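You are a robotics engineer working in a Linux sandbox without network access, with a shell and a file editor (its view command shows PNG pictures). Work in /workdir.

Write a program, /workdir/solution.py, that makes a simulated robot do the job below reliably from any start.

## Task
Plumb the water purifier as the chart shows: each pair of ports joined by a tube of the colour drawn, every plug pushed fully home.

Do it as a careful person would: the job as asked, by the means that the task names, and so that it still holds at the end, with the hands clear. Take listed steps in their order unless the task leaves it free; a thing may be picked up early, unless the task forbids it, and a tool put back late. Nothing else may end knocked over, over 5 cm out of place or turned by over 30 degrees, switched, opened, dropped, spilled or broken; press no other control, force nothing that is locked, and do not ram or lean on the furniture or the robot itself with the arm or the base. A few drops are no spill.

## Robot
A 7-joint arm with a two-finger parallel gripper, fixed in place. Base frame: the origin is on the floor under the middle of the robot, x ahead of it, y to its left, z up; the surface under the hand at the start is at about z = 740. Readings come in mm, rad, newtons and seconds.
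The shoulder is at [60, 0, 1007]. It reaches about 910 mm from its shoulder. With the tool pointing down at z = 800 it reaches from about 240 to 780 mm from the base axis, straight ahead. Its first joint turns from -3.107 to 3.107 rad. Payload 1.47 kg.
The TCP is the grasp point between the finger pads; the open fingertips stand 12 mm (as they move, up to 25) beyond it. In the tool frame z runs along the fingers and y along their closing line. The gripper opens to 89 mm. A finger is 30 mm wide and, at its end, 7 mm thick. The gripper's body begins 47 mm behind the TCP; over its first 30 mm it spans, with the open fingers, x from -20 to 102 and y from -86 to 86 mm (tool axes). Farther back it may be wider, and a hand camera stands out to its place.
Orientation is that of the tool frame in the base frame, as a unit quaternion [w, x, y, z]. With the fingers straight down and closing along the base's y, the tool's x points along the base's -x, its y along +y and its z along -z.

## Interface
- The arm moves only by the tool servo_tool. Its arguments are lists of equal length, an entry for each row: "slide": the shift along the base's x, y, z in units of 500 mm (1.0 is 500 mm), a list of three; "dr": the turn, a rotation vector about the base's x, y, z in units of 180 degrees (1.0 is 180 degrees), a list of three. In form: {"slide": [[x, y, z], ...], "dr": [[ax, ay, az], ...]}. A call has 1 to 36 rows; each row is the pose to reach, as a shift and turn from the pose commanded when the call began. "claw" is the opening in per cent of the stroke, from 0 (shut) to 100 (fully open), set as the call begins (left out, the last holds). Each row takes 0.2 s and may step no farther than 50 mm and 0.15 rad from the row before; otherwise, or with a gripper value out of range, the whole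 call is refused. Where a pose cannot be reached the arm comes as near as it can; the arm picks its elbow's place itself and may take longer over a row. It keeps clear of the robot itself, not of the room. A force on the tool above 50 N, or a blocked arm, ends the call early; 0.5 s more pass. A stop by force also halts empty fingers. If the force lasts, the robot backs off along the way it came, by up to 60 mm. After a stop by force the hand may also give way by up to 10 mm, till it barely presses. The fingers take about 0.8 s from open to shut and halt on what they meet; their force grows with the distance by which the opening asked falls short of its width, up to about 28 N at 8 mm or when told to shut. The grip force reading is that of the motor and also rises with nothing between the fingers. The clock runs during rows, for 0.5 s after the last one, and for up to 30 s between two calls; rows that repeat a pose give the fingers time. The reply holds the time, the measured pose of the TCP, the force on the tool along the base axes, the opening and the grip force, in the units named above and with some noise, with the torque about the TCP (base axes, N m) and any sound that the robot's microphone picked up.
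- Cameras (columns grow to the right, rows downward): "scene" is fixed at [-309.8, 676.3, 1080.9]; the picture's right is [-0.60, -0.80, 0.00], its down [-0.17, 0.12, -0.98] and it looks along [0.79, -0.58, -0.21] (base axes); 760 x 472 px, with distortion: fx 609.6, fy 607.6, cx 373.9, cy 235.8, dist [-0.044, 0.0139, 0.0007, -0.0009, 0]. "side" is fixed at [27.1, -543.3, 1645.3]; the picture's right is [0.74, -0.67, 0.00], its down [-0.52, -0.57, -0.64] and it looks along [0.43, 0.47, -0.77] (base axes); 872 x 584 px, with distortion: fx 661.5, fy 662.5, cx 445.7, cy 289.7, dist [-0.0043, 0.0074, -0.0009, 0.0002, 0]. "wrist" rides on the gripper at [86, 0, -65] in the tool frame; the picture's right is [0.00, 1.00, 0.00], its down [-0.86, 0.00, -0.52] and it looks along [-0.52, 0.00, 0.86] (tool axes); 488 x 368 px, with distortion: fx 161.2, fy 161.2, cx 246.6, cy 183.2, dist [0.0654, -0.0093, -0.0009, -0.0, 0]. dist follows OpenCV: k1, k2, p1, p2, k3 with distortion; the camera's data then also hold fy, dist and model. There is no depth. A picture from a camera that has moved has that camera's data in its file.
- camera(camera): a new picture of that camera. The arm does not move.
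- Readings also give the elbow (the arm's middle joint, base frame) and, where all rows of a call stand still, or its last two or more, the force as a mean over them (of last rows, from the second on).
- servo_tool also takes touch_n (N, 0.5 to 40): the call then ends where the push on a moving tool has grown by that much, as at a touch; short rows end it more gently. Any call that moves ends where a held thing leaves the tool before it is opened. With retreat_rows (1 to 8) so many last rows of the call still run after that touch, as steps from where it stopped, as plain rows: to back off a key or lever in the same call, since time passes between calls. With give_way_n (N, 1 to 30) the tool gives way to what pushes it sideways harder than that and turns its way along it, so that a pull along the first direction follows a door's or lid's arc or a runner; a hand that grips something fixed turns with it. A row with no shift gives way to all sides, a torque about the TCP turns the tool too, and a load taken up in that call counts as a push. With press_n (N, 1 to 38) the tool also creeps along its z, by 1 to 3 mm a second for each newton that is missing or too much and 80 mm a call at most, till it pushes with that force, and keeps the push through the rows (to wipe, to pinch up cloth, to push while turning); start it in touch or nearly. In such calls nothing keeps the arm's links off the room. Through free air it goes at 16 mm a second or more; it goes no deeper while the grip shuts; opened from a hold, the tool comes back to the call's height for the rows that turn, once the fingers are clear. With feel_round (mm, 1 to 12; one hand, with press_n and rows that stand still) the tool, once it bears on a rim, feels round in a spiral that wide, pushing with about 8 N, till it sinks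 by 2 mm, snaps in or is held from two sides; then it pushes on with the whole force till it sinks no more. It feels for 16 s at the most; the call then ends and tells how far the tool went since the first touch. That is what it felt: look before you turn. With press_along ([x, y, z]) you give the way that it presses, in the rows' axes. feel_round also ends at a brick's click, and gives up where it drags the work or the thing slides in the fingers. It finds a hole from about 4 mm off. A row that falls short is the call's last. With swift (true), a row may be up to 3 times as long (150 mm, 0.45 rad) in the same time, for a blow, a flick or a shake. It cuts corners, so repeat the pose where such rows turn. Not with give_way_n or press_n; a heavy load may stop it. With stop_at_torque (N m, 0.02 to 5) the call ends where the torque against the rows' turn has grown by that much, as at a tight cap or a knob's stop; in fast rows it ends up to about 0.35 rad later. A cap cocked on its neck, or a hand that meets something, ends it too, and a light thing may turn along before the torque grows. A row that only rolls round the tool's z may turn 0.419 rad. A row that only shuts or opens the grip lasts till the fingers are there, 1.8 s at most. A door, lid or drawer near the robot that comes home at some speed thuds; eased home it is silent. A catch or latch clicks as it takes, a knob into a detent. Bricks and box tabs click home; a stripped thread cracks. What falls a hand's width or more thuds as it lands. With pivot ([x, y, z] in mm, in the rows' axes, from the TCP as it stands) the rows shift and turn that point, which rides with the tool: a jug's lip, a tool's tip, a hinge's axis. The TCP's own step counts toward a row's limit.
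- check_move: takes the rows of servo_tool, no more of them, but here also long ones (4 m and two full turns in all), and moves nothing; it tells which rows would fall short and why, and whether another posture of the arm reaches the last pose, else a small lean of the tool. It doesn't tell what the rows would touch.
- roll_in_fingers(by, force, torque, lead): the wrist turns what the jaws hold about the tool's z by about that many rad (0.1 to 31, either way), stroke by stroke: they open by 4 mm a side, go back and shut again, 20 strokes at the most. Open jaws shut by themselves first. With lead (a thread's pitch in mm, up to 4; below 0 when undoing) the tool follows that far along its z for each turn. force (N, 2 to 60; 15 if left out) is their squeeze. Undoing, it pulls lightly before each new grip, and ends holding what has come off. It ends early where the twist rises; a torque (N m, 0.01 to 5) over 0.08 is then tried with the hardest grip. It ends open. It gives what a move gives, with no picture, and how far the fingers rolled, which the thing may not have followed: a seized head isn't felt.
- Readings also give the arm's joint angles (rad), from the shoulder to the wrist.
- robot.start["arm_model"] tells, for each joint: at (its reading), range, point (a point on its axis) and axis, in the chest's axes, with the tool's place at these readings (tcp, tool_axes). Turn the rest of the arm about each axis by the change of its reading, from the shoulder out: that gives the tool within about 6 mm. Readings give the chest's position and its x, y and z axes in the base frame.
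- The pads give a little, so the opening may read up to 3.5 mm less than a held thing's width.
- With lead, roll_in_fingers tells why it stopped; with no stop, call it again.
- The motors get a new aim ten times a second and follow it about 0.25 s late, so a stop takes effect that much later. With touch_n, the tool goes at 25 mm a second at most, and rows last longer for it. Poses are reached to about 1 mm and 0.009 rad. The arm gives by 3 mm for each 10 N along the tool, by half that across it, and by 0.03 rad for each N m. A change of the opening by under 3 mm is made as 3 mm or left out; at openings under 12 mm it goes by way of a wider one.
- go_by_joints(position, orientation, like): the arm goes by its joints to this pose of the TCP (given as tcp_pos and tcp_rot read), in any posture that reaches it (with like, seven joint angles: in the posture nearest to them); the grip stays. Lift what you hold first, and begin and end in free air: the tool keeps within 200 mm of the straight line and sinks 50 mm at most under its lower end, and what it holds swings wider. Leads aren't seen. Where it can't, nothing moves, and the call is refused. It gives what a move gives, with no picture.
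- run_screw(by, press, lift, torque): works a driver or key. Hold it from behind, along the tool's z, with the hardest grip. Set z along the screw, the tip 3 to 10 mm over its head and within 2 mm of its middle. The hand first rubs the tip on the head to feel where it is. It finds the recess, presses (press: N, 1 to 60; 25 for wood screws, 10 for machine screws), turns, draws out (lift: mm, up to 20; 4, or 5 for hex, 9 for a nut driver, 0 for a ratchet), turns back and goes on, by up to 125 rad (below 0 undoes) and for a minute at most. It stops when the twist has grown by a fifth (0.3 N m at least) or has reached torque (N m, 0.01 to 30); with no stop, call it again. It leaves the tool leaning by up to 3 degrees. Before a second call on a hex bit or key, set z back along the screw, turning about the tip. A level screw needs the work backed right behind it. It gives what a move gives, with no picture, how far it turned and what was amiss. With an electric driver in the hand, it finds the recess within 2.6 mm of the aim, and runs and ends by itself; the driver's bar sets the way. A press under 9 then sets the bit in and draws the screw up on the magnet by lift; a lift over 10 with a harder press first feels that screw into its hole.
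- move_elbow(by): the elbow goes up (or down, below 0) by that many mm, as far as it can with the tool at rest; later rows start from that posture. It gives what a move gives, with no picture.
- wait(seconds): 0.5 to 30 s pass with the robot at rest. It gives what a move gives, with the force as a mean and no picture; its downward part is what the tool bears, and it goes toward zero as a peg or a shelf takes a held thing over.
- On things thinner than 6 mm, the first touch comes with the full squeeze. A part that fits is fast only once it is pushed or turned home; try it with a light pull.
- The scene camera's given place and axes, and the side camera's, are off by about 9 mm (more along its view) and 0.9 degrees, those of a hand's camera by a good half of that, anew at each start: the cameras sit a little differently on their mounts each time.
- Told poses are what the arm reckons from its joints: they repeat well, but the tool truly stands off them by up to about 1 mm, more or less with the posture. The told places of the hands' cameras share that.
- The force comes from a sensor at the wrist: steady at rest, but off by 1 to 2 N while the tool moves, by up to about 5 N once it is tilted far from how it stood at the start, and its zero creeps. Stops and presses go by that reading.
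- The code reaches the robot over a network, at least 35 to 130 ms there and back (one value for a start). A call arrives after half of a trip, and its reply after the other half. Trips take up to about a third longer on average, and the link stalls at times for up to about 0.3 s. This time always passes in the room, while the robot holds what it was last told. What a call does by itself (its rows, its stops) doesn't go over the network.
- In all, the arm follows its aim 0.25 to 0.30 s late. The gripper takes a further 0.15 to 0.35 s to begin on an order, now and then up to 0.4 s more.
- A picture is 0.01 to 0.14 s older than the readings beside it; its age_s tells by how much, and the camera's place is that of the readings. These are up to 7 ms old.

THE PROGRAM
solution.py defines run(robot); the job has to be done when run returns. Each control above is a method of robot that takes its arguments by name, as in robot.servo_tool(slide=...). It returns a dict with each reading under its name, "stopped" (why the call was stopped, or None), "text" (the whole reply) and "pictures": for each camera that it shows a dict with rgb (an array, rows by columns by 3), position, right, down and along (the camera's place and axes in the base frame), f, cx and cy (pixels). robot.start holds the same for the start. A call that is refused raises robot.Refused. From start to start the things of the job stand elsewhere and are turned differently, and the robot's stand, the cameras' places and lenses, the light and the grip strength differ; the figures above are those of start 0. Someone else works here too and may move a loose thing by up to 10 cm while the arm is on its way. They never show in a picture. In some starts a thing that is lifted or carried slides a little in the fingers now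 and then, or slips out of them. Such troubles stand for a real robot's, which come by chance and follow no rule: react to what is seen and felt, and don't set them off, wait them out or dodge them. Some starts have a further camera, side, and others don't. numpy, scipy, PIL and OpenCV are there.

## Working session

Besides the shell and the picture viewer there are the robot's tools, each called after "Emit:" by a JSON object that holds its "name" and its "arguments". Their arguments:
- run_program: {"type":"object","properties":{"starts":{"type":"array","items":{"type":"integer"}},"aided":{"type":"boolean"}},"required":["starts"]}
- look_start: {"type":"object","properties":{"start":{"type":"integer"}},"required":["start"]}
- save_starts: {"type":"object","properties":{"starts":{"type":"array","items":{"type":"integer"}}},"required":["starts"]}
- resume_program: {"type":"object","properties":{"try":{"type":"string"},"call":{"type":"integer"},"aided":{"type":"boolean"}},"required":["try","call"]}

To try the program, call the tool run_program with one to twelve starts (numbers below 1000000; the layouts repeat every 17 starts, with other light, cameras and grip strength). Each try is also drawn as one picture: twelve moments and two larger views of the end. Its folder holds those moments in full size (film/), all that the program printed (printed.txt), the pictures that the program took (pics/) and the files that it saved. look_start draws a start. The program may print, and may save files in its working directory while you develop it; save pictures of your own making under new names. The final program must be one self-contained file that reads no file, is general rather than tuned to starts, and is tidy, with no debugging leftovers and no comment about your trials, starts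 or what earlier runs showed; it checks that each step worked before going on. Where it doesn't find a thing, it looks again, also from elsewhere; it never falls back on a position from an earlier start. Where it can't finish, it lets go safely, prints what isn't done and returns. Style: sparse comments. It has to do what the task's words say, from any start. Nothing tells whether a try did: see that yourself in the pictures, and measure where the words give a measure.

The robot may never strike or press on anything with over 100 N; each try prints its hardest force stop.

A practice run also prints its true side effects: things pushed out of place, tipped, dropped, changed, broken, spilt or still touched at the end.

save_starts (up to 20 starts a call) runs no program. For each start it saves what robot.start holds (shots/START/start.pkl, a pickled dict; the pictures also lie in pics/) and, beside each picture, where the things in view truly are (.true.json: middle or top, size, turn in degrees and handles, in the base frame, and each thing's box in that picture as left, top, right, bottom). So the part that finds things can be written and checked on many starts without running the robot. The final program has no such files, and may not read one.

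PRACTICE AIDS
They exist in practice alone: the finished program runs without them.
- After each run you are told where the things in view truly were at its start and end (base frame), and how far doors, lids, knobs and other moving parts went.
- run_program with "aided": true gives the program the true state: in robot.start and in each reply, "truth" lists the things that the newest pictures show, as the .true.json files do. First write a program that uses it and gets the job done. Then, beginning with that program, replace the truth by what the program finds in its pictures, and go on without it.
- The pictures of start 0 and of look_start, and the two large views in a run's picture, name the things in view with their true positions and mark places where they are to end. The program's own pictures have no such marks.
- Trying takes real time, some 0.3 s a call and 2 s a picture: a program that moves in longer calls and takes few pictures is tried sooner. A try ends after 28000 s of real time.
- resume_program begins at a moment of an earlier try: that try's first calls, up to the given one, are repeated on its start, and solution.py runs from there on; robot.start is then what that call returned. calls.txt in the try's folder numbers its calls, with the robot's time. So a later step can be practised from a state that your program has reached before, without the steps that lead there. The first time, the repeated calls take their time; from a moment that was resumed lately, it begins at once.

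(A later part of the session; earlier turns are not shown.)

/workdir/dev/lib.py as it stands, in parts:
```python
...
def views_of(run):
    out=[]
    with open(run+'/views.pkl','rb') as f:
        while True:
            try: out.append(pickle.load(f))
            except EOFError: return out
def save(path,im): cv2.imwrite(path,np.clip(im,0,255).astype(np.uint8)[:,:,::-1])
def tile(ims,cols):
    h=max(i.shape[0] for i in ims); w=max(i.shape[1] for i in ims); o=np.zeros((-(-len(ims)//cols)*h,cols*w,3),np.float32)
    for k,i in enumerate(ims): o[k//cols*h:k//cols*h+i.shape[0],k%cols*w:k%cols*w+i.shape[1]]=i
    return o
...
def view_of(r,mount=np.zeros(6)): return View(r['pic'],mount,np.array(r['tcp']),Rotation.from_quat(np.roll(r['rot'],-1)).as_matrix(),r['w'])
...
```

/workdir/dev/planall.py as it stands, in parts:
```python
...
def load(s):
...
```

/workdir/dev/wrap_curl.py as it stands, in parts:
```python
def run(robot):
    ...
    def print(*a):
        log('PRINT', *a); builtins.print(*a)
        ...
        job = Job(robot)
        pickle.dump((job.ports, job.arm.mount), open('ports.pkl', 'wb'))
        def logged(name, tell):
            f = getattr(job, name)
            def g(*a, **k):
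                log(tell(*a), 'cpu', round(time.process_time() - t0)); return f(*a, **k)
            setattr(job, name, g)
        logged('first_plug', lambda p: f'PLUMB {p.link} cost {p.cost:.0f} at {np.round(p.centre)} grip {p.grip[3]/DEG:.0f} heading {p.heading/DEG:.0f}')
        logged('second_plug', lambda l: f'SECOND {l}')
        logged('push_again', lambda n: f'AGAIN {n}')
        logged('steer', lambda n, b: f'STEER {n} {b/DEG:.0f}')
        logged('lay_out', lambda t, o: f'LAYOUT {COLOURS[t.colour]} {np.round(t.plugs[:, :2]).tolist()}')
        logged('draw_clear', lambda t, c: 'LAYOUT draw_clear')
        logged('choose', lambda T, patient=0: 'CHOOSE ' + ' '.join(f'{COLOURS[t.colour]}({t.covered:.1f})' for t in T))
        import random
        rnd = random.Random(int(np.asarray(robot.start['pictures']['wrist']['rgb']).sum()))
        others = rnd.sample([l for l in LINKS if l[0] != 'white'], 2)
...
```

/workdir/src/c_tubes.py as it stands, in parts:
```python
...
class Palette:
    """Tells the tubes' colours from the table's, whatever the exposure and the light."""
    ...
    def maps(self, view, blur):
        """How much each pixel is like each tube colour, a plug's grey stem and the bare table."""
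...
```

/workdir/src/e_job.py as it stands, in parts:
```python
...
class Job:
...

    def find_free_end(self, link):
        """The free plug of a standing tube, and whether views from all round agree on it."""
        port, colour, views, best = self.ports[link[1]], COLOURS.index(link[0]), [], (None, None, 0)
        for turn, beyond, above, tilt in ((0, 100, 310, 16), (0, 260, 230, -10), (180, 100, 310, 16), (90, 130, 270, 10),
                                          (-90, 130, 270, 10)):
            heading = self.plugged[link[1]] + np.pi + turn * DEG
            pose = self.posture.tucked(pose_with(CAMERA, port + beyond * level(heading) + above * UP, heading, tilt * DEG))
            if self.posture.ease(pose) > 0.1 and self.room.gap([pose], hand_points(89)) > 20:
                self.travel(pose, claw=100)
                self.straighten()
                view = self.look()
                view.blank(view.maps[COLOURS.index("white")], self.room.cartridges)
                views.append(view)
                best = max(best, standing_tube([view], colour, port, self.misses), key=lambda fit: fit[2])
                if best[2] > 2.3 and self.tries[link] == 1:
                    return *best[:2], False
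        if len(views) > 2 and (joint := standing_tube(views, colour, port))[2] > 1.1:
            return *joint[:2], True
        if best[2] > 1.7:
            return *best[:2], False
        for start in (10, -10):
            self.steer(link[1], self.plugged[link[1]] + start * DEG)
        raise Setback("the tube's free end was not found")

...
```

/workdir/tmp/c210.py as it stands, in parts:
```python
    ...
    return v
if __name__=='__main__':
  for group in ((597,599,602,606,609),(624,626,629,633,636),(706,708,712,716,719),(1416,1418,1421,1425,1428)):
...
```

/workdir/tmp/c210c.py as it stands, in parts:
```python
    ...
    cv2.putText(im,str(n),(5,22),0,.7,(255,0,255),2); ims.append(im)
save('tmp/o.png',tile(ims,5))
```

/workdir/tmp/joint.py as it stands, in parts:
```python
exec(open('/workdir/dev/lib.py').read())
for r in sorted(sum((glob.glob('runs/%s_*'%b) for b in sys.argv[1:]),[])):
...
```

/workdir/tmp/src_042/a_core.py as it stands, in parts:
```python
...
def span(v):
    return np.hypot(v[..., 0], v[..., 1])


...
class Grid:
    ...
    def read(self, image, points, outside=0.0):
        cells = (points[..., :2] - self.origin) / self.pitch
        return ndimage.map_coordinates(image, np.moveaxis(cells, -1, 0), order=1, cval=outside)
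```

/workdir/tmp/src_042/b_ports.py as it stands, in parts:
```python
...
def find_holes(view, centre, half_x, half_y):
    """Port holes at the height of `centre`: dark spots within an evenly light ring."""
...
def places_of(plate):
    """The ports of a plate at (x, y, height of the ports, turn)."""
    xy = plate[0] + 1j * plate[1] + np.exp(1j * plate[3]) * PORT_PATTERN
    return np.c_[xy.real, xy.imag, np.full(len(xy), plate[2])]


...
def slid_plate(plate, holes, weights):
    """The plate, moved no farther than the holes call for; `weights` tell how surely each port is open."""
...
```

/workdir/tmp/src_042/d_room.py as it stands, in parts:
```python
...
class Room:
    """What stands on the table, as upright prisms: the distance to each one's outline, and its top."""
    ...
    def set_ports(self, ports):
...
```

Emit:
{"name": "run_program", "arguments": {"starts": [210,203,206,207], "aided": true}}

```text
start 210: the program ran to its end; ended at 1661 s after 954 calls; force stops 3, the hardest at 50 N; side effects: none; picture: runs/043_start210/film.png
truly, at the start (base frame, mm): red tube middle [442.0, 421.0, 745.0]; red tube plug middle [317.0, 429.0, 747.0], turned -94.0 degrees; red tube plug middle [566.0, 412.0, 747.0], turned -94.0 degrees; white tube middle [534.0, -117.0, 745.0]; white tube plug middle [413.0, -145.0, 747.0], turned -77.0 degrees; white tube plug middle [655.0, -87.0, 747.0], turned -76.0 degrees; white tube middle [435.0, 463.0, 745.0]; white tube plug middle [310.0, 467.0, 747.0], turned -92.0 degrees; white tube plug middle [559.0, 458.0, 747.0], turned -92.0 degrees; white tube middle [481.0, 517.0, 745.0]; white tube plug middle [357.0, 506.0, 747.0], turned -85.0 degrees; white tube plug middle [605.0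, 528.0, 747.0], turned -85.0 degrees; blue tube middle [469.0, -91.0, 745.0]; blue tube plug middle [344.0, -91.0, 747.0], turned -90.0 degrees; blue tube plug middle [593.0, -90.0, 747.0], turned -89.0 degrees; blue tube middle [412.0, 607.0, 745.0]
truly, at the end (base frame, mm): red tube middle [343.0, 322.0, 879.0]; red tube plug middle [347.0, 286.0, 812.0], turned -6.0 degrees; red tube plug middle [336.0, 355.0, 812.0], turned 36.0 degrees; white tube middle [397.0, 26.0, 888.0]; white tube plug middle [477.0, 3.0, 849.0], turned 143.0 degrees; white tube plug middle [340.0, 43.0, 812.0], turned 1.0 degrees; white tube middle [498.0, 316.0, 879.0]; white tube plug middle [506.0, 350.0, 812.0], turned -172.0 degrees; white tube plug middle [487.0, 282.0, 812.0], turned 179.0 degrees; white tube middle [411.0, 319.0, 879.0]; white tube plug middle [402.0, 353.0, 812.0], turned -154.0 degrees; white tube plug middle [417.0, 284.0, 812.0], turned 179.0 degrees; blue tube middle [513.0, 28.0, 877.0]; blue tube plug middle [550.0, 36.0, 812.0], turned -157.0 degrees; blue tube plug middle [479.0, 38.0, 812.0], turned -23.0 degrees; blue tube middle [566.0, 314.0, 879.0]
retrying: injected drop
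retrying: injected drop
retrying: the tube's free end had swung out of reach
retrying: the tube's free end had swung out of reach
retrying: the tube's free end had swung out of reach
retrying: the tube's free end had swung out of reach
retrying: the tube's free end had swung out of reach
retrying: injected drop
retrying: injected drop
retrying: injected drop
retrying: the tube's free end was not found
retrying: the tube's free end was not found
retrying: the tube's free end was not found
retrying: the free plug was not seen clearly
retrying: the tube's free end had swung out of reach
not done: the white tube from SEDIMENT OUT to CARBON IN

start 203: the program ran to its end; ended at 2134 s after 1081 calls; force stops 2, the hardest at 50 N; side effects: none; picture: runs/043_start203/film.png
truly, at the start (base frame, mm): red tube middle [551.0, 280.0, 745.0]; red tube plug middle [427.0, 277.0, 747.0], turned -88.0 degrees; red tube plug middle [676.0, 283.0, 747.0], turned -89.0 degrees; white tube middle [572.0, -264.0, 745.0]; white tube plug middle [447.0, -265.0, 747.0], turned -90.0 degrees; white tube plug middle [696.0, -264.0, 747.0], turned -90.0 degrees; white tube middle [610.0, 318.0, 745.0]; white tube plug middle [485.0, 314.0, 747.0], turned -88.0 degrees; white tube plug middle [734.0, 323.0, 747.0], turned -88.0 degrees; white tube middle [542.0, 331.0, 745.0]; white tube plug middle [418.0, 331.0, 747.0], turned -90.0 degrees; white tube plug middle [667.0, 330.0, 747.0], turned -90.0 degrees; blue tube middle [598.0, -301.0, 745.0]; blue tube plug middle [474.0, -305.0, 747.0], turned -88.0 degrees; blue tube plug middle [723.0, -297.0, 747.0], turned -88.0 degrees; blue tube middle [558.0, 439.0, 745.0]
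truly, at the end (base frame, mm): red tube middle [455.0, 153.0, 879.0]; red tube plug middle [445.0, 186.0, 812.0], turned -154.0 degrees; red tube plug middle [463.0, 119.0, 812.0], turned -171.0 degrees; white tube middle [515.0, -132.0, 877.0]; white tube plug middle [551.0, -119.0, 812.0], turned -166.0 degrees; white tube plug middle [480.0, -125.0, 812.0], turned 5.0 degrees; white tube middle [523.0, 158.0, 879.0]; white tube plug middle [511.0, 191.0, 812.0], turned -147.0 degrees; white tube plug middle [533.0, 123.0, 812.0], turned -174.0 degrees; white tube middle [609.0, 164.0, 879.0]; white tube plug middle [615.0, 198.0, 812.0], turned -177.0 degrees; white tube plug middle [603.0, 128.0, 812.0], turned -175.0 degrees; blue tube middle [656.0, -161.0, 892.0]; blue tube plug middle [714.0, -215.0, 857.0], turned 98.0 degrees; blue tube plug middle [620.0, -115.0, 812.0], turned -1.0 degrees; blue tube middle [677.0, 169.0, 879.0]
retrying: injected drop
retrying: the tube's free end had swung out of reach
retrying: the tube's free end had swung out of reach
retrying: the tube's free end had swung out of reach
retrying: the tube's free end had swung out of reach
retrying: the tube's free end had swung out of reach
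retrying: injected back
retrying: the tube's free end had swung out of reach
retrying: the tube's free end had swung out of reach
retrying: the tube's free end had swung out of reach
retrying: the tube's free end had swung out of reach
retrying: the tube's free end had swung out of reach
retrying: injected back
retrying: injected drop
retrying: injected drop
retrying: the tube's free end had swung out of reach
retrying: the tube's free end had swung out of reach
retrying: the tube's free end had swung out of reach
retrying: the free plug was not seen clearly
retrying: the tube's free end had swung out of reach
retrying: the tube's free end had swung out of reach
retrying: the tube's free end had swung out of reach
retrying: the tube's free end had swung out of reach
retrying: the tube's free end had swung out of reach
retrying: the tube's free end had swung out of reach
not done: the black tube from WASTE to RESTRICTOR IN
not done: the blue tube from MEMBRANE OUT to TASTE IN

start 206: the program ran to its end; ended at 2319 s after 1324 calls; force stops 3, the hardest at 50 N; side effects: none; picture: runs/043_start206/film.png
truly, at the start (base frame, mm): red tube middle [404.0, 420.0, 745.0]; red tube plug middle [280.0, 416.0, 747.0], turned -89.0 degrees; red tube plug middle [529.0, 423.0, 747.0], turned -89.0 degrees; white tube middle [411.0, -129.0, 745.0]; white tube plug middle [287.0, -123.0, 747.0], turned -93.0 degrees; white tube plug middle [536.0, -136.0, 747.0], turned -93.0 degrees; white tube middle [415.0, 472.0, 745.0]; white tube plug middle [291.0, 466.0, 747.0], turned -87.0 degrees; white tube plug middle [540.0, 477.0, 747.0], turned -87.0 degrees; white tube middle [483.0, 564.0, 748.0]; white tube plug middle [370.0, 616.0,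 747.0], turned -117.0 degrees; white tube plug middle [598.0, 515.0, 747.0], turned -112.0 degrees; blue tube middle [444.0, -168.0, 745.0]; blue tube plug middle [319.0, -165.0, 747.0], turned -91.0 degrees; blue tube plug middle [568.0, -172.0, 747.0], turned -92.0 degrees; blue tube middle [430.0, 568.0, 745.0]
truly, at the end (base frame, mm): red tube middle [269.0, 245.0, 879.0]; red tube plug middle [262.0, 278.0, 812.0], turned -165.0 degrees; red tube plug middle [277.0, 210.0, 812.0], turned -160.0 degrees; white tube middle [330.0, -79.0, 885.0]; white tube plug middle [375.0, -103.0, 846.0], turned 162.0 degrees; white tube plug middle [285.0, -34.0, 812.0], turned -3.0 degrees; white tube middle [339.0, 247.0, 879.0]; white tube plug middle [328.0, 280.0, 812.0], turned -141.0 degrees; white tube plug middle [347.0, 212.0, 812.0], turned -178.0 degrees; white tube middle [424.0, 249.0, 879.0]; white tube plug middle [432.0, 284.0, 812.0], turned 160.0 degrees; white tube plug middle [417.0, 214.0, 812.0], turned -155.0 degrees; blue tube middle [459.0, -36.0, 878.0]; blue tube plug middle [495.0, -27.0, 812.0], turned 171.0 degrees; blue tube plug middle [425.0, -29.0, 812.0], turned 5.0 degrees; blue tube middle [492.0, 252.0, 879.0]
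retrying: injected drop
retrying: the tube's free end had swung out of reach
retrying: the tube's free end had swung out of reach
retrying: the tube's free end had swung out of reach
retrying: the tube's free end had swung out of reach
retrying: the tube's free end had swung out of reach
retrying: injected drop
retrying: injected drop
retrying: the plug did not go in
retrying: the tube's free end had swung out of reach
retrying: no way to bend the tube to its second port
retrying: a move ended early: None
retrying: the free plug was not seen clearly
a plug has come out of RESTRICTOR IN
retrying: the tube's free end had swung out of reach
retrying: the tube's free end had swung out of reach
retrying: the tube's free end had swung out of reach
retrying: the tube's free end had swung out of reach
retrying: the tube's free end had swung out of reach
retrying: injected drop
retrying: a move ended early: stopped in row 9: the held thing left the tool; the commanded pose is now the measured one
retrying: a move ended early: stopped in row 5: the held thing left the tool; the commanded pose is now the measured one
retrying: the tube's free end had swung out of reach
retrying: the tube's free end had swung out of reach
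retrying: the free plug was not seen clearly
retrying: injected drop
retrying: the tube's free end had swung out of reach
retrying: the tube's free end had swung out of reach
retrying: the free plug was not seen clearly
retrying: the tube's free end had swung out of reach
retrying: the tube's free end had swung out of reach
not done: the black tube from DRAIN to RESTRICTOR OUT
not done: the black tube from WASTE to RESTRICTOR IN
not done: the white tube from SEDIMENT OUT to CARBON IN

start 207: the program ran to its end; ended at 2377 s after 1274 calls; force stops 0; side effects: none; picture: runs/043_start207/film.png
truly, at the start (base frame, mm): red tube middle [481.0, 220.0, 745.0]; red tube plug middle [357.0, 228.0, 747.0], turned -94.0 degrees; red tube plug middle [605.0, 211.0, 747.0], turned -94.0 degrees; white tube middle [544.0, -325.0, 745.0]; white tube plug middle [420.0, -336.0, 747.0], turned -85.0 degrees; white tube plug middle [668.0, -314.0, 747.0], turned -85.0 degrees; white tube middle [562.0, 229.0, 745.0]; white tube plug middle [438.0, 242.0, 747.0], turned -96.0 degrees; white tube plug middle [686.0, 216.0, 747.0], turned -96.0 degrees; white tube middle [485.0, 365.0, 747.0]; white tube plug middle [370.0, 319.0, 747.0], turned -68.0 degrees; white tube plug middle [598.0, 419.0, 747.0], turned -58.0 degrees; blue tube middle [618.0, -358.0, 745.0]; blue tube plug middle [494.0, -358.0, 747.0], turned -90.0 degrees; blue tube plug middle [743.0, -358.0, 747.0], turned -90.0 degrees; blue tube middle [592.0, 397.0, 745.0]
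truly, at the end (base frame, mm): red tube middle [406.0, 112.0, 879.0]; red tube plug middle [400.0, 146.0, 812.0], turned -161.0 degrees; red tube plug middle [410.0, 76.0, 812.0], turned 179.0 degrees; white tube middle [434.0, -214.0, 893.0]; white tube plug middle [486.0, -261.0, 861.0], turned 124.0 degrees; white tube plug middle [401.0, -167.0, 812.0], turned -7.0 degrees; white tube middle [467.0, 136.0, 882.0]; white tube plug middle [449.0, 215.0, 834.0], turned -154.0 degrees; white tube plug middle [480.0, 74.0, 812.0], turned 180.0 degrees; white tube middle [565.0, 131.0, 883.0]; white tube plug middle [550.0, 71.0, 812.0], turned -50.0 degrees; white tube plug middle [580.0, 212.0, 838.0], turned 26.0 degrees; blue tube middle [560.0, -214.0, 848.0]; blue tube plug middle [610.0, -176.0, 812.0], turned -177.0 degrees; blue tube plug middle [547.0, -260.0, 768.0], turned 50.0 degrees; blue tube middle [592.0, 398.0, 745.0]
retrying: injected drop
retrying: injected back
retrying: the tube's free end had swung out of reach
retrying: the tube's free end had swung out of reach
retrying: the tube's free end had swung out of reach
retrying: the tube's free end had swung out of reach
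retrying: the tube's free end had swung out of reach
retrying: injected drop
retrying: the free plug was not seen clearly
retrying: the tube's free end had swung out of reach
retrying: the plug did not go in
a plug has come out of MEMBRANE OUT
retrying: the free plug was not seen clearly
retrying: the free plug was not seen clearly
retrying: the tube's free end had swung out of reach
retrying: the tube's free end was not found
retrying: the free plug was not seen clearly
retrying: the free plug was not seen clearly
retrying: the tube's free end had swung out of reach
retrying: the tube's free end had swung out of reach
retrying: injected drop
retrying: the fingers closed to 0 mm
retrying: the fingers closed to 0 mm
retrying: the fingers closed to 0 mm
retrying: the fingers closed to 0 mm
retrying: the fingers closed to 0 mm
retrying: injected drop
not done: the black tube from WASTE to RESTRICTOR IN
not done: the white tube from SEDIMENT OUT to CARBON IN
not done: the blue tube from MEMBRANE OUT to TASTE IN
not done: the white tube from CARBON OUT to PUMP IN
not done: the white tube from MEMBRANE IN to PUMP OUT
not done: the blue tube from TASTE OUT to FAUCET
```

```bash
cd /workdir && md5sum solution.py tmp/solution_042.py; cat > dev/curl.sh <<'E'
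#!/bin/bash
awk '{if ($1+0>0) n=$1+0} /standing_tube/{s=$0; next} /^(SECOND|STEER|PRINT|FAULT )|hanging_plug|held_plug/{ if (s!="") {print "   ", s; s=""} print n, $0}' /workdir/runs/$1/log.txt | sed -e "s/'//g; s/ cpu [0-9]*//; s/PRINT retrying:/!/; s/, /,/g; s/standing_tube/st/; s/hanging_plug/hp/; s/held_plug/held/; s/  */ /g; s/\([0-9][0-9]\)\.[0-9]*/\1/g; s/the tubes free end//" | cut -c1-70 | awk -v a=$2 -v b=$3 '{if ($1+0>0) n=$1+0} n>=a && n<=b' | paste -sd'|' | fold -w 3000
E
chmod +x dev/curl.sh; dev/curl.sh 043_start210 0 1000; python - <<'E'
import pickle,numpy as np
for s in (210,203,206,207):
    p=pickle.load(open(f'/workdir/runs/043_start{s}/ports.pkl','rb'))[0]
    print(s,{k:np.round(v[:2]).astype(int).tolist() for k,v in p.items() if k in('DRAIN','RESTRICTOR OUT','WASTE','RESTRICTOR IN','SEDIMENT OUT','CARBON IN','MEMBRANE OUT','TASTE IN','CARBON OUT','MEMBRANE IN')})
E
```

```text
92581f24e04d0fe9eb49ecfe53ec8df4  solution.py
40ca6de5a8e68c390bd1bb793c0e1e0d  tmp/solution_042.py
30 held [-9.12,-0.6,22]|44 SECOND (black,DRAIN,RESTRICTOR OUT)| st [329,-212,876] [-0.04,-0.94,-0.33] 3.07|49 hp [328,-215,870] [-0.04,-0.95,-0.31] 1.85|51 hp [328,-210,881] [-0.03,-0.95,-0.32] 1.91|55 held [-7.46,0.8,19]|58 held [-6.82,-0.6,20]|63 held [-6.5,-1.0,21]|116 held [-8.8,-1.4,23]|121 held [-9.44,-1.6,22]|153 SECOND (black,WASTE,RESTRICTOR IN)| st [451,-187,875] [-0.11,-0.92,-0.37] 3.01|159 hp [451,-190,867] [-0.11,-0.93,-0.35] 1.89|161 hp [451,-187,873] [-0.12,-0.93,-0.34] 1.95|165 held [-8.11,0.6,19]|167 FAULT drop RESTRICTOR IN 20|173 ! injected drop|182 SECOND (black,WASTE,RESTRICTOR IN)| st [449,148,817] [-0.03,0.48,-0.88] 0.92|195 hp [591,-99,847] [0.34,-0.39,-0.86] 1.75|197 hp [592,-100,854] [0.36,-0.41,-0.84] 1.69|201 held [-8.75,-0.6,18]|203 held [-7.46,-1.4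,19]|233 held [-8.8,-1.6,23]|238 held [-8.8,-1.8,23]|270 SECOND (white,SEDIMENT OUT,CARBON IN)| st [330,-140,871] [-0.05,-0.94,-0.35] 2.64|276 hp [329,-141,872] [-0.06,-0.95,-0.32] 1.9|278 hp [329,-138,879] [-0.04,-0.94,-0.33] 1.88|282 held [-7.14,-0.6,20]|284 FAULT drop CARBON IN 30|290 ! injected drop|299 SECOND (white,SEDIMENT OUT,CARBON IN)| st [507,3.52,849] [0.78,-0.12,-0.62] 0.59|309 STEER SEDIMENT OUT -4|309 !  had swung out of reach|316 SECOND (white,SEDIMENT OUT,CARBON IN)| st [509,3.09,845] [0.77,-0.11,-0.63] 0.55|326 STEER SEDIMENT OUT -4|326 !  had swung out of reach|333 SECOND (white,SEDIMENT OUT,CARBON IN)| st [512,3.64,842] [0.78,-0.08,-0.62] 0.59|344 STEER SEDIMENT OUT -4|344 !  had swung out of reach|351 SECOND (white,SEDIMENT OUT,CARBON IN)| st [512,3.46,842] [0.79,-0.07,-0.61] 0.55|361 STEER SEDIMENT OUT -4|361 !  had swung out of reach|368 SECOND (white,SEDIMENT OUT,CARBON IN)| st [509,3.15,846] [0.78,-0.07,-0.62] 0.55|379 STEER SEDIMENT OUT -8|379 !  had swung out of reach|403 held [-8.8,-0.6,23]|416 SECOND (blue,MEMBRANE OUT,TASTE IN)| st [469,-144,872] [-0.03,-0.93,-0.36] 3.32|422 hp [469,-146,868] [-0.04,-0.94,-0.33] 2.09|424 hp [469,-141,879] [-0.04,-0.95,-0.32] 2.07|428 held [-6.5,0.4,21]|431 held [-6.18,-0.4,21]|436 held [-5.86,0.0,21]|472 held [-7.83,-0.4,24]|485 SECOND (white,CARBON OUT,PUMP IN)| st [416,472,861] [-0.01,0.91,-0.41] 2.66|491 hp [417,469,868] [-0.01,0.93,-0.36] 1.94|493 hp [417,467,873] [-0.0,0.93,-0.37] 1.92|497 held [-8.75,-1.2,18]|498 FAULT drop PUMP IN 60|504 ! injected drop|512 SECOND (white,CARBON OUT,PUMP IN)| st [388,427,847] [-0.09,0.41,-0.91] 1.26|530 hp [387,428,850] [-0.15,0.36,-0.92] 1.38|532 hp [390,427,847] [-0.13,0.39,-0.91] 1.2|536 held [-6.5,-1.8,21]|538 held [-6.82,-1.0,20]|562 held [-7.83,-0.2,24]|577 SECOND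 (white,MEMBRANE IN,PUMP OUT)| st [471,466,869] [-0.08,0.93,-0.37] 2.8|583 hp [471,468,866] [-0.08,0.93,-0.35] 1.97|585 hp [471,464,876] [-0.08,0.93,-0.35] 2.02|589 held [-6.5,-1.4,21]|590 FAULT drop PUMP OUT 20|595 ! injected drop|603 SECOND (white,MEMBRANE IN,PUMP OUT)| st [476,425,844] [-0.05,0.41,-0.91] 1.46|621 hp [475,425,837] [-0.05,0.33,-0.94] 1.88|623 hp [477,426,839] [-0.06,0.33,-0.94] 1.61|627 he
ld [-6.82,-2.6,20]|629 held [-7.46,-1.2,19]|634 held [-7.14,-1.4,20]|669 held [-6.87,1.0,25]|684 SECOND (blue,TASTE OUT,FAUCET)| st [559,465,872] [0.02,0.93,-0.37] 3.37|689 hp [559,468,865] [0.01,0.94,-0.33] 2.07|691 hp [560,463,878] [0.01,0.95,-0.32] 2.06|695 held [-8.43,-1.4,18]|697 held [-8.75,-0.2,18]|702 held [-9.07,0.0,18]|750 held [-7.19,0.8,24]|763 SECOND (red,SEDIMENT IN,SUPPLY)| st [331,472,869] [-0.07,0.92,-0.39] 3.3|769 hp [331,472,867] [-0.06,0.94,-0.34] 2.08|771 hp [331,468,877] [-0.07,0.94,-0.34] 2.06|775 held [-7.46,-1.2,19]|776 FAULT drop SUPPLY 30|781 ! injected drop|789 SECOND (red,SEDIMENT IN,SUPPLY)| st [319,427,845] [-0.07,0.39,-0.92] 2.06|807 hp [320,425,840] [-0.05,0.37,-0.93] 2.03|809 hp [319,426,844] [-0.07,0.4,-0.91] 1.86|813 held [-7.78,0.0,19]|815 held [-7.14,-0.2,20]|820 held [-7.46,0.2,19]|852 SECOND (white,SEDIMENT OUT,CARBON IN)| st [487,-29,875] [0.69,-0.5,-0.53] 0.45|863 STEER SEDIMENT OUT 98|867 STEER SEDIMENT OUT 78|867 !  was not found|874 SECOND (white,SEDIMENT OUT,CARBON IN)| st [498,-15,895] [0.93,-0.17,-0.33] 0.51|884 STEER SEDIMENT OUT 98|888 STEER SEDIMENT OUT 78|888 !  was not found|895 SECOND (white,SEDIMENT OUT,CARBON IN)| st [500,-15,893] [0.93,-0.17,-0.33] 0.51|906 STEER SEDIMENT OUT 98|910 STEER SEDIMENT OUT 78|910 !  was not found|917 SECOND (white,SEDIMENT OUT,CARBON IN)| st [463,29,803] [-0.02,0.0,-1.0] 0.52|930 hp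 [530,26,890] [0.99,-0.04,-0.1] 0.81|930 ! the free plug was not seen clearly|937 SECOND (white,SEDIMENT OUT,CARBON IN)| st [464,26,800] [-0.04,0.01,-1.0] 0.51|947 STEER SEDIMENT OUT -8|947 !  had swung out of reach|954 PRINT not done: the white tube from SEDIMENT OUT to CARBON IN
210 {'CARBON OUT': [417, 286], 'MEMBRANE IN': [487, 283], 'SEDIMENT OUT': [339, 44], 'CARBON IN': [409, 42], 'MEMBRANE OUT': [479, 39], 'TASTE IN': [549, 37], 'DRAIN': [337, -29], 'RESTRICTOR OUT': [420, -32], 'WASTE': [477, -7], 'RESTRICTOR IN': [554, -36]}
203 {'CARBON OUT': [533, 125], 'MEMBRANE IN': [602, 130], 'SEDIMENT OUT': [480, -123], 'CARBON IN': [550, -118], 'MEMBRANE OUT': [620, -113], 'TASTE IN': [689, -108], 'DRAIN': [485, -196], 'RESTRICTOR OUT': [568, -190], 'WASTE': [623, -159], 'RESTRICTOR IN': [702, -181]}
206 {'CARBON OUT': [331, 254], 'MEMBRANE IN': [401, 260], 'SEDIMENT OUT': [281, 5], 'CARBON IN': [351, 11], 'MEMBRANE OUT': [420, 16], 'TASTE IN': [490, 22], 'DRAIN': [287, -68], 'RESTRICTOR OUT': [370, -61], 'WASTE': [424, -29], 'RESTRICTOR IN': [503, -50]}
207 {'CARBON OUT': [488, 75], 'MEMBRANE IN': [558, 77], 'SEDIMENT OUT': [427, -171], 'CARBON IN': [497, -169], 'MEMBRANE OUT': [567, -166], 'TASTE IN': [637, -164], 'DRAIN': [429, -244], 'RESTRICTOR OUT': [512, -241], 'WASTE': [568, -212], 'RESTRICTOR IN': [646, -237]}
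```

```bash
cd /workdir && for s in 203 206 207; do echo "== $s"; dev/curl.sh 043_start$s 0 1400 | tr '|' '\n' | grep -v "held\|hp " | sed 's/SECOND (\([a-z]*\),\([A-Z ]*\),.*/\2/; s/had swung out of reach/swung/; s/ st \(\[[^]]*\]\) \[[^]]*\]/\1/; s/[0-9]* STEER [A-Z ]* /steer /; s/[0-9]* ! /!/' | paste -sd' ' | cut -c1-2300; done
cat > tmp/dv.py <<'E'
exec(open('/workdir/dev/lib.py').read())
ims=[]
for spec in sys.argv[2:]:
    r,ns=spec.split(':'); L=views_of('runs/'+r)
    for n in map(int,ns.split(',')):
        l=[l for l in L if l['n']>=n][0]; im=np.ascontiguousarray(l['pic']['rgb'][:300,60:428]); im=cv2.resize(im,None,fx=1.3,fy=1.3,interpolation=cv2.INTER_CUBIC)
        cv2.putText(im,'%s %d'%(r[-3:],l['n']),(5,22),0,.7,(255,0,255),2); ims.append(im)
save('tmp/o.png',tile(ims,int(sys.argv[1])))
E
python tmp/dv.py 4 043_start210:178,182,298,300,302,304,316,852
```

```text
== 203
46 DRAIN [479,-374,886] 2.76 101 WASTE [655,-338,875] 2.6 114 FAULT drop RESTRICTOR IN 20 !injected drop 129 WASTE [581,4.48,846] 0.82 steer -24 ! swung 154 WASTE [578,-6.19,819] 0.85 steer -24 ! swung 180 WASTE [577,-24,805] 0.84 steer -24 ! swung 205 WASTE [581,5.25,848] 0.85 steer -23 ! swung 230 WASTE [581,9.06,845] 0.84 steer -23 ! swung 279 MEMBRANE OUT [619,-296,874] 3.35 293 FAULT back TASTE IN 60 !injected back 308 MEMBRANE OUT [730,-220,862] 0.97 steer -53 ! swung 333 MEMBRANE OUT [720,-204,863] 1.3 steer -42 ! swung 357 MEMBRANE OUT [688,-231,840] 1.13 steer -60 ! swung 382 MEMBRANE OUT [688,-231,840] 1.1 steer -60 ! swung 406 MEMBRANE OUT [722,-209,858] 1.21 steer -43 ! swung 453 SEDIMENT OUT [472,-305,876] 2.69 467 FAULT back CARBON IN 30 !injected back 481 SEDIMENT OUT [561,-252,858] 0.96 543 CARBON OUT [514,304,881] 2.65 557 FAULT drop PUMP IN 30 !injected drop 570 CARBON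 OUT [486,269,854] 1.13 486,261,847] [-0.13,0.37,-0.92] 1.58 648 MEMBRANE IN [586,309,882] 2.72 661 FAULT drop PUMP OUT 60 !injected drop 675 MEMBRANE IN [589,272,844] 1.63 754 TASTE OUT [660,317,875] 3.29 805 SEDIMENT IN [426,301,869] 3.11 833 WASTE [791,-197,881] 0.93 steer -13 ! swung 857 MEMBRANE OUT [734,-196,860] 1.26 steer -36 ! swung 882 WASTE [789,-197,879] 0.87 steer -16 ! swung 907 MEMBRANE OUT [729,-220,864] 1.0 !the free plug was not seen clearly 931 WASTE [785,-197,884] 0.9 steer -9 ! swung 957 MEMBRANE OUT [722,-209,856] 1.23 steer -43 ! swung 981 WASTE [789,-197,881] 0.84 steer -16 ! swung 1007 MEMBRANE OUT [720,-211,858] 1.28 steer -44 ! swung 1031 WASTE [577,-20,803] 0.88 steer -17 ! swung 1057 MEMBRANE OUT [687,-233,842] 1.12 steer -60 ! swung 1081 PRINT not done: the black tube from WASTE to RESTRICTOR IN 1081 PRINT not done: the blue tube from MEMBRANE OUT to TASTE IN
== 206
43 DRAIN [248,-245,880] 3.01 57 FAULT drop RESTRICTOR OUT 60 !injected drop 73 DRAIN [293,100,866] 0.85 steer 88 ! swung 96 DRAIN [304,102,895] 0.86 steer 88 ! swung 119 DRAIN [304,103,894] 0.86 steer 88 ! swung 142 DRAIN [304,110,872] 0.86 steer 88 ! swung 165 DRAIN [304,110,872] 0.87 steer 88 ! swung 232 WASTE [437,-213,873] 3.0 244 FAULT drop RESTRICTOR IN 60 !injected drop 259 WASTE [386,139,884] 1.01 341 MEMBRANE OUT [419,-167,874] 3.31 414 SEDIMENT OUT [294,-178,872] 2.68 428 FAULT drop CARBON IN 30 !injected drop 443 SEDIMENT OUT [391,-88,854] 0.82 !the plug did not go in 639 SEDIMENT OUT [446,-17,862] 0.59 steer -7 ! swung 660 SEDIMENT OUT [446,-18,864] 0.51 !no way to bend the tube to its second port !a move ended early: None 681 SEDIMENT OUT [407,-83,802] 0.61 !the free plug was not seen clearly 702 PRINT a plug has come out of RESTRICTOR IN 702 WASTE OR IN) [391,101,863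] 0.84 steer 85 ! swung 723 WASTE [286,-107,815] 0.79 steer 85 ! swung 745 WASTE [391,101,863] 0.87 steer 85 ! swung 768 WASTE [391,101,862] 0.89 steer 100 ! swung 794 SEDIMENT OUT [436,-108,886] 0.51 steer -40 ! swung 839 CARBON OUT [335,395,873] 2.82 852 FAULT drop PUMP IN 20 !injected drop 865 CARBON OUT [313,350,847] 1.28 928 SEDIMENT IN [212,382,873] 2.99 991 DRAIN [432,-93,792] 0.84 steer 85 ! swung 1018 WASTE [391,101,863] 0.91 steer 85 ! swung 1041 SEDIMENT OUT [397,-145,856] 0.89 !the free plug was not seen clearly 1087 TASTE OUT [483,400,876] 3.22 1138 MEMBRANE IN [428,397,874] 2.73 1151 FAULT drop PUMP OUT 20 !injected drop 1164 MEMBRANE IN [416,357,841] 1.62 1202 DRAIN [433,-104,811] 1.15 steer 1 ! swung 1230 WASTE [392,101,864] 0.88 steer 85 ! swung 1253 SEDIMENT OUT  st [368,-149 ,823] [0.2,-0.36,-0.91] 0.87 !the free plug was not seen clearly 1274 DRAIN [430,-123,807] 1.05 steer -7 ! swung 1301 WASTE [391,100,864] 0.87 steer 85 ! swung 1324 PRINT not done: the black tube from DRAIN to RESTRICTOR OUT 1324 PRINT not done: the black tube from WASTE to RESTRICTOR IN 1324 PRINT not done: the white tube from SEDIMENT OUT to CARBON IN
== 207
45 DRAIN [427,-425,880] 3.05 59 FAULT drop RESTRICTOR OUT 30 !injected drop 74 DRAIN [571,-290,852] 1.3 134 WASTE [572,-397,870] 3.15 148 FAULT back RESTRICTOR IN 60 !injected back 163 WASTE [689,-293,855] 1.37 steer -34 ! swung 187 WASTE [685,-299,855] 1.42 steer -37 ! swung 211 WASTE [685,-300,853] 1.36 steer -37 ! swung 235 WASTE [684,-300,856] 1.48 steer -37 ! swung 259 WASTE [683,-300,855] 1.43 steer -37 ! swung 307 MEMBRANE OUT [578,-350,872] 3.3 377 SEDIMENT OUT [432,-350,885] 2.66 391 FAULT drop CARBON IN 60 !injected drop 407 SEDIMENT OUT [490,-301,845] 1.0 !the free plug was not seen clearly 431 SEDIMENT OUT [489,-301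,845] 0.99 steer -36 ! swung 455 SEDIMENT OUT [602,-197,844] 0.6 !the plug did not go in 739 PRINT a plug has come out of MEMBRANE OUT 739 TASTE IN [436,-185,849] 2.35 !the free plug was not seen clearly 761 TASTE IN [466,-170,827] 1.09 !the free plug was  not seen clearly 785 TASTE IN [467,-170,828] 1.07 steer -168 ! swung 810 TASTE IN [485,-245,782] 0.72 steer 101 steer 81 ! was not found 838 TASTE IN [495,-251,776] 0.84 !the free plug was not seen clearly 861 SEDIMENT OUT [580,-176,893] 0.56 !the free plug was not seen clearly 885 TASTE IN [496,-251,777] 0.83 steer -146 ! swung 910 SEDIMENT OUT [583,-176,890] 0.59 steer -35 ! swung 958 CARBON OUT [485,254,884] 2.8 971 FAULT drop PUMP IN 60 !injected drop 985 CARBON OUT [452,234,856] 1.21 !the fingers closed to 0 mm 1010 CARBON OUT [453,234,857] 1.18 !the fingers closed to 0 mm 1036 CARBON OUT [452,235,856] 1.19 !the fingers closed to 0 mm 1062 CARBON OUT [451,233,856] 1.2 !the fingers closed to 0 mm 1088 CARBON OUT [452,235,856] 1.19 !the fingers closed to 0 mm 1138 SEDIMENT IN [416,260,873] 3.15 1247 MEMBRANE IN [534,248,886] 2.79 1260 FAULT drop PUMP OUT 60 !injected drop 1274 PRINT not done: the black tube from WASTE to RESTRICTOR IN 1274 PRINT not done: the white tube from SEDIMENT OUT to CARBON IN 1274 PRINT not done: the blue tube from MEMBRANE OUT to TASTE IN 1274 PRINT not don e: the white tube from CARBON OUT to PUMP IN 1274 PRINT not done: the white tube from MEMBRANE IN to PUMP OUT 1274 PRINT not done: the blue tube from TASTE OUT to FAUCET
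```

View /workdir/tmp/o.png

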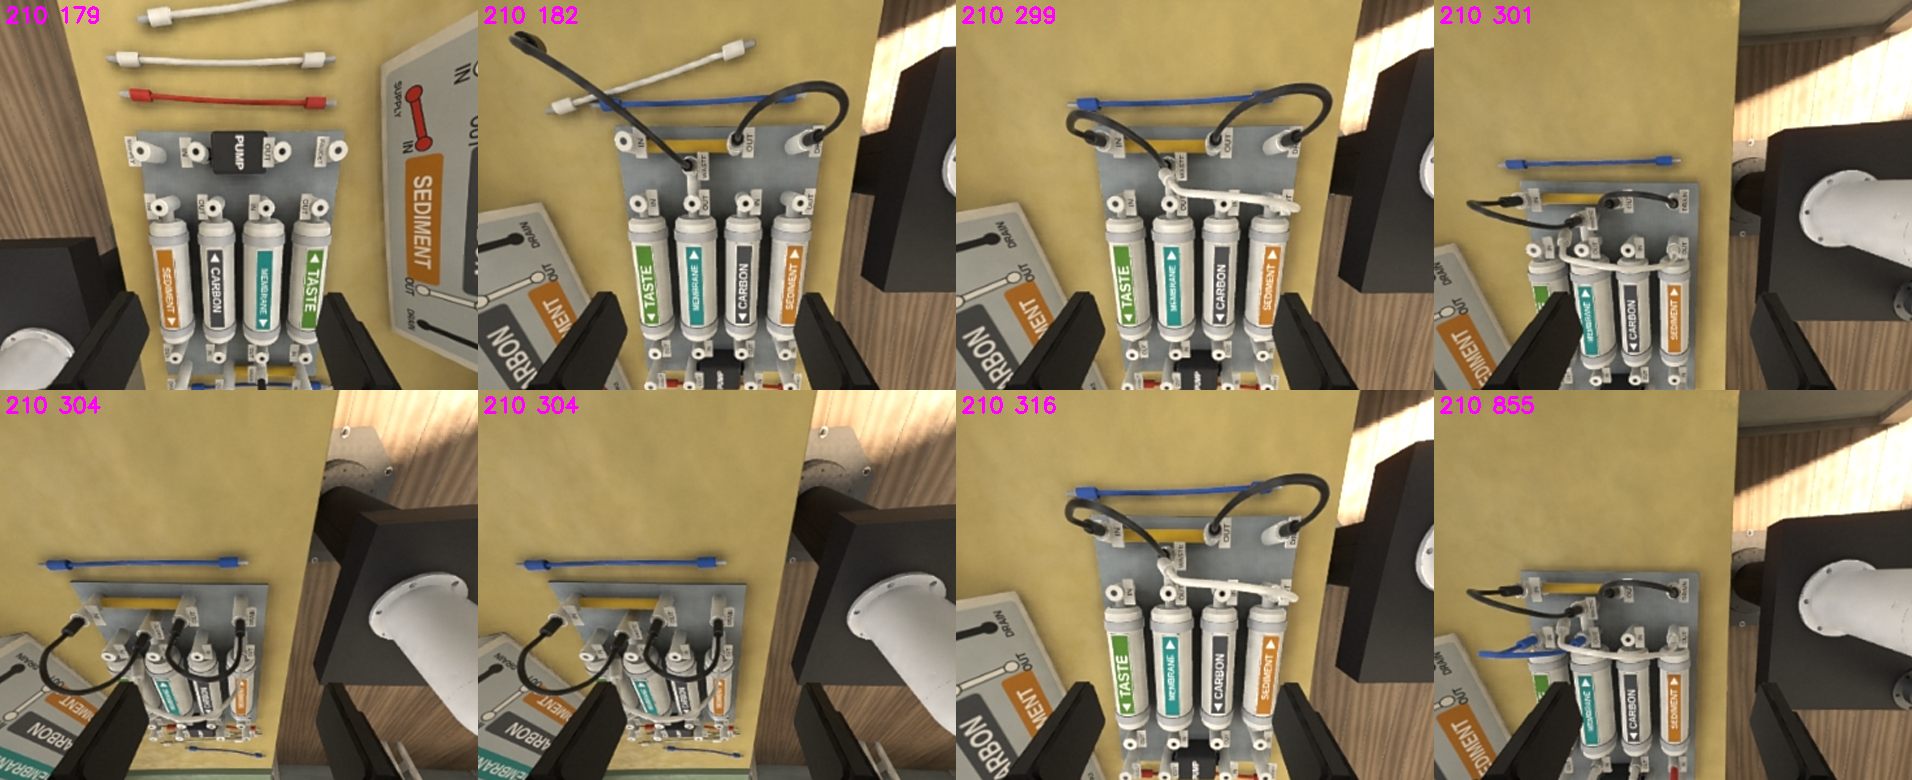

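```bash
cd /workdir && for r in runs/02[12]_* runs/03[568]_* runs/041_* runs/043_*; do [ -f $r/log.txt ] && awk -v r=${r#runs/} '/^PLUMB/{m="first"} /^SECOND/{m="second"; n++} /^LAYOUT/{m="lay"} /^PRINT retrying/{ if (m=="second" && $0 !~ /swung|injected|not seen|not found/) {sub("PRINT retrying: ",""); s=s " | " substr($0,1,62)} if (m!="second" && $0 ~ /left the tool/) f++} END{print r, n, "firstslips", f+0, s}' $r/log.txt; done | awk '{n+=$2; f+=$4; if (NF>4) print} END{print n, "second tries;", f, "slips in first carries"}' | cut -c1-260; dev/curl.sh 043_start206 850 935 | cut -c1-900; dev/curl.sh 043_start207 970 1010 | cut -c1-600
```

```text
022_start64 18 firstslips 0  | the fingers closed to 0 mm | the fingers closed to 0 mm | the fingers closed to 0 mm | the fingers closed to 0 mm | the fingers closed to 0 mm | the fingers closed to 0 mm | the fingers closed to 0 mm | a move ended early: None
035_start111 18 firstslips 0  | no way to bend the tube to its second port
041_start183 9 firstslips 0  | the port is not where it was
043_start206 33 firstslips 2  | the plug did not go in | no way to bend the tube to its second port | a move ended early: None
043_start207 29 firstslips 0  | the plug did not go in | the fingers closed to 0 mm | the fingers closed to 0 mm | the fingers closed to 0 mm | the fingers closed to 0 mm | the fingers closed to 0 mm
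550 second tries; 20 slips in first carries
851 held [-6.82,-0.6,20]|852 FAULT drop PUMP IN 20|857 ! injected drop|865 SECOND (white,CARBON OUT,PUMP IN)| st [313,350,847] [-0.11,0.42,-0.9] 1.28|883 hp [313,350,846] [-0.09,0.35,-0.93] 1.59|885 hp [313,350,846] [-0.09,0.37,-0.93] 1.42|889 held [-6.18,-1.0,21]|891 held [-6.5,-1.0,21]|915 held [-7.83,1.2,24]|928 SECOND (red,SEDIMENT IN,SUPPLY)| st [212,382,873] [-0.32,0.88,-0.36] 2.99|934 hp [212,384,870] [-0.33,0.89,-0.32] 1.88
970 held [-6.82,-1.6,20]|971 FAULT drop PUMP IN 60|977 ! injected drop|985 SECOND (white,CARBON OUT,PUMP IN)| st [452,234,856] [-0.04,0.74,-0.67] 1.21|997 hp [449,213,852] [-0.06,0.36,-0.93] 1.54|999 hp [449,212,845] [-0.06,0.38,-0.92] 1.38|1002 ! the fingers closed to 0 mm|1010 SECOND (white,CARBON OUT,PUMP IN)| st [453,234,857] [-0.03,0.74,-0.67] 1.18
```

```bash
cd /workdir && cat > tmp/curls.py <<'E'
exec(open('/workdir/dev/lib.py').read())
def cases(spec):
    for item in spec:
        r,ns=item.split(':'); r='runs/'+r; L=views_of(r); ports,mount=pickle.load(open(r+'/ports.pkl','rb'))[:2]
        S=[view_of(l,mount) for l in L if l['tag']=='survey']; pal=Palette(S,ports); P=np.array([ports[n] for n in PORTS])
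        for n in map(int,ns.split(',')):
            i=[k for k,l in enumerate(L) if l['n']>=n and l['tag']=='find_free_end'][0]; g=list(itertools.takewhile(lambda l:l['tag']=='find_free_end',L[i:]))
            close=list(itertools.takewhile(lambda l:l['tag']=='second_plug',L[i+len(g):]))
            plate=least_squares(lambda x:(places_of(x)-P).ravel(),np.r_[P.mean(0),0]).x
            for a,b in zip(L[:i],L[1:i]):
                if a['tag']==b['tag']=='inspect':
                    holes=np.vstack([find_holes(view_of(l,mount),P.mean(0)+[0,sd*160,0],230,170) for l,sd in ((a,1),(b,-1))]); plate=slid_plate(plate,holes,np.ones(len(P)))
            pp=dict(zip(PORTS,places_of(plate))); room=Room(plate); room.set_ports(pp)
            line=[x for x in open(r+'/log.txt').read().split('\n%d '%g[0]['n'])[0].split('\n') if x.startswith('SECOND')][-1]; link=eval(line[7:line.index(')')+1])
            vs=[view_of(l,mount) for l in g]; cs=[view_of(l,mount) for l in close]
            for v in vs: v.maps=pal.maps(v,.3)
            for v in cs: v.maps=pal.maps(v,.8)
            T=[np.array(t['centre']) for l in g[-1:] for t in l['truth'] or [] if 'plug' in t['name'] and link[0] in t['name']]
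            T=[t for t in T if t[2]>765 and abs(t[2]-812)>1.5 and span(t-pp[link[1]])<220]
            yield dict(tag=f'{r[-3:]}/{n}',link=link,c=COLOURS.index(link[0]),port=pp[link[1]],vs=vs,cs=cs,room=room,T=T,pal=pal,run=r)
SET=['043_start210:182,299,512,603,789,852','043_start203:129,308,481,570,675,833','043_start206:73,259,443,865,1164,1202','043_start207:74,163,407,985']
if __name__=='__main__':
    C=list(cases(SET)); pickle.dump(C,open('tmp/curls.pkl','wb'))
    for k in C: print(k['tag'],k['link'][:2],len(k['vs']),len(k['cs']),[np.round(t-k['port']).tolist() for t in k['T']])
    ims=[]
    for k in C:
        if k['c']==3:
            v=k['vs'][0]; ims.append(np.hstack([v.rgb[:260,110:380],np.dstack([v.maps[3][:260,110:380]*255]*3)]).copy()); cv2.putText(ims[-1],k['tag'],(5,22),0,.7,(255,0,255),2)
    save('tmp/o.png',tile(ims,3))
E
python tmp/curls.py
```

```text
210/182 ('black', 'WASTE') 4 2 []
210/299 ('white', 'SEDIMENT OUT') 4 0 [[135.0, -41.0, 44.0]]
210/512 ('white', 'CARBON OUT') 5 2 [[-30.0, 142.0, 34.0]]
210/603 ('white', 'MEMBRANE IN') 5 2 [[-11.0, 145.0, 27.0]]
210/789 ('red', 'SEDIMENT IN') 5 2 [[-27.0, 141.0, 33.0]]
210/852 ('white', 'SEDIMENT OUT') 4 0 [[138.0, -41.0, 42.0]]
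203/129 ('black', 'WASTE') 5 0 []
203/308 ('blue', 'MEMBRANE OUT') 5 0 [[111.0, -82.0, 51.0]]
203/481 ('white', 'SEDIMENT OUT') 5 2 [[103.0, -109.0, 59.0]]
203/570 ('white', 'CARBON OUT') 4 2 [[-47.0, 138.0, 33.0]]
203/675 ('white', 'MEMBRANE IN') 4 2 [[-11.0, 143.0, 31.0]]
203/833 ('black', 'WASTE') 5 0 []
206/73 ('black', 'DRAIN') 4 0 []
206/259 ('black', 'WASTE') 4 2 []
206/443 ('white', 'SEDIMENT OUT') 4 2 [[117.0, -85.0, 61.0]]
206/865 ('white', 'CARBON OUT') 5 2 [[-34.0, 141.0, 32.0]]
206/1164 ('white', 'MEMBRANE IN') 5 2 [[1.0, 146.0, 26.0]]
206/1202 ('black', 'DRAIN') 5 0 []
207/74 ('black', 'DRAIN') 5 2 []
207/163 ('black', 'WASTE') 5 0 []
207/407 ('white', 'SEDIMENT OUT') 5 1 [[102.0, -110.0, 61.0]]
207/985 ('white', 'CARBON OUT') 4 2 [[-30.0, 139.0, 30.0]]
```

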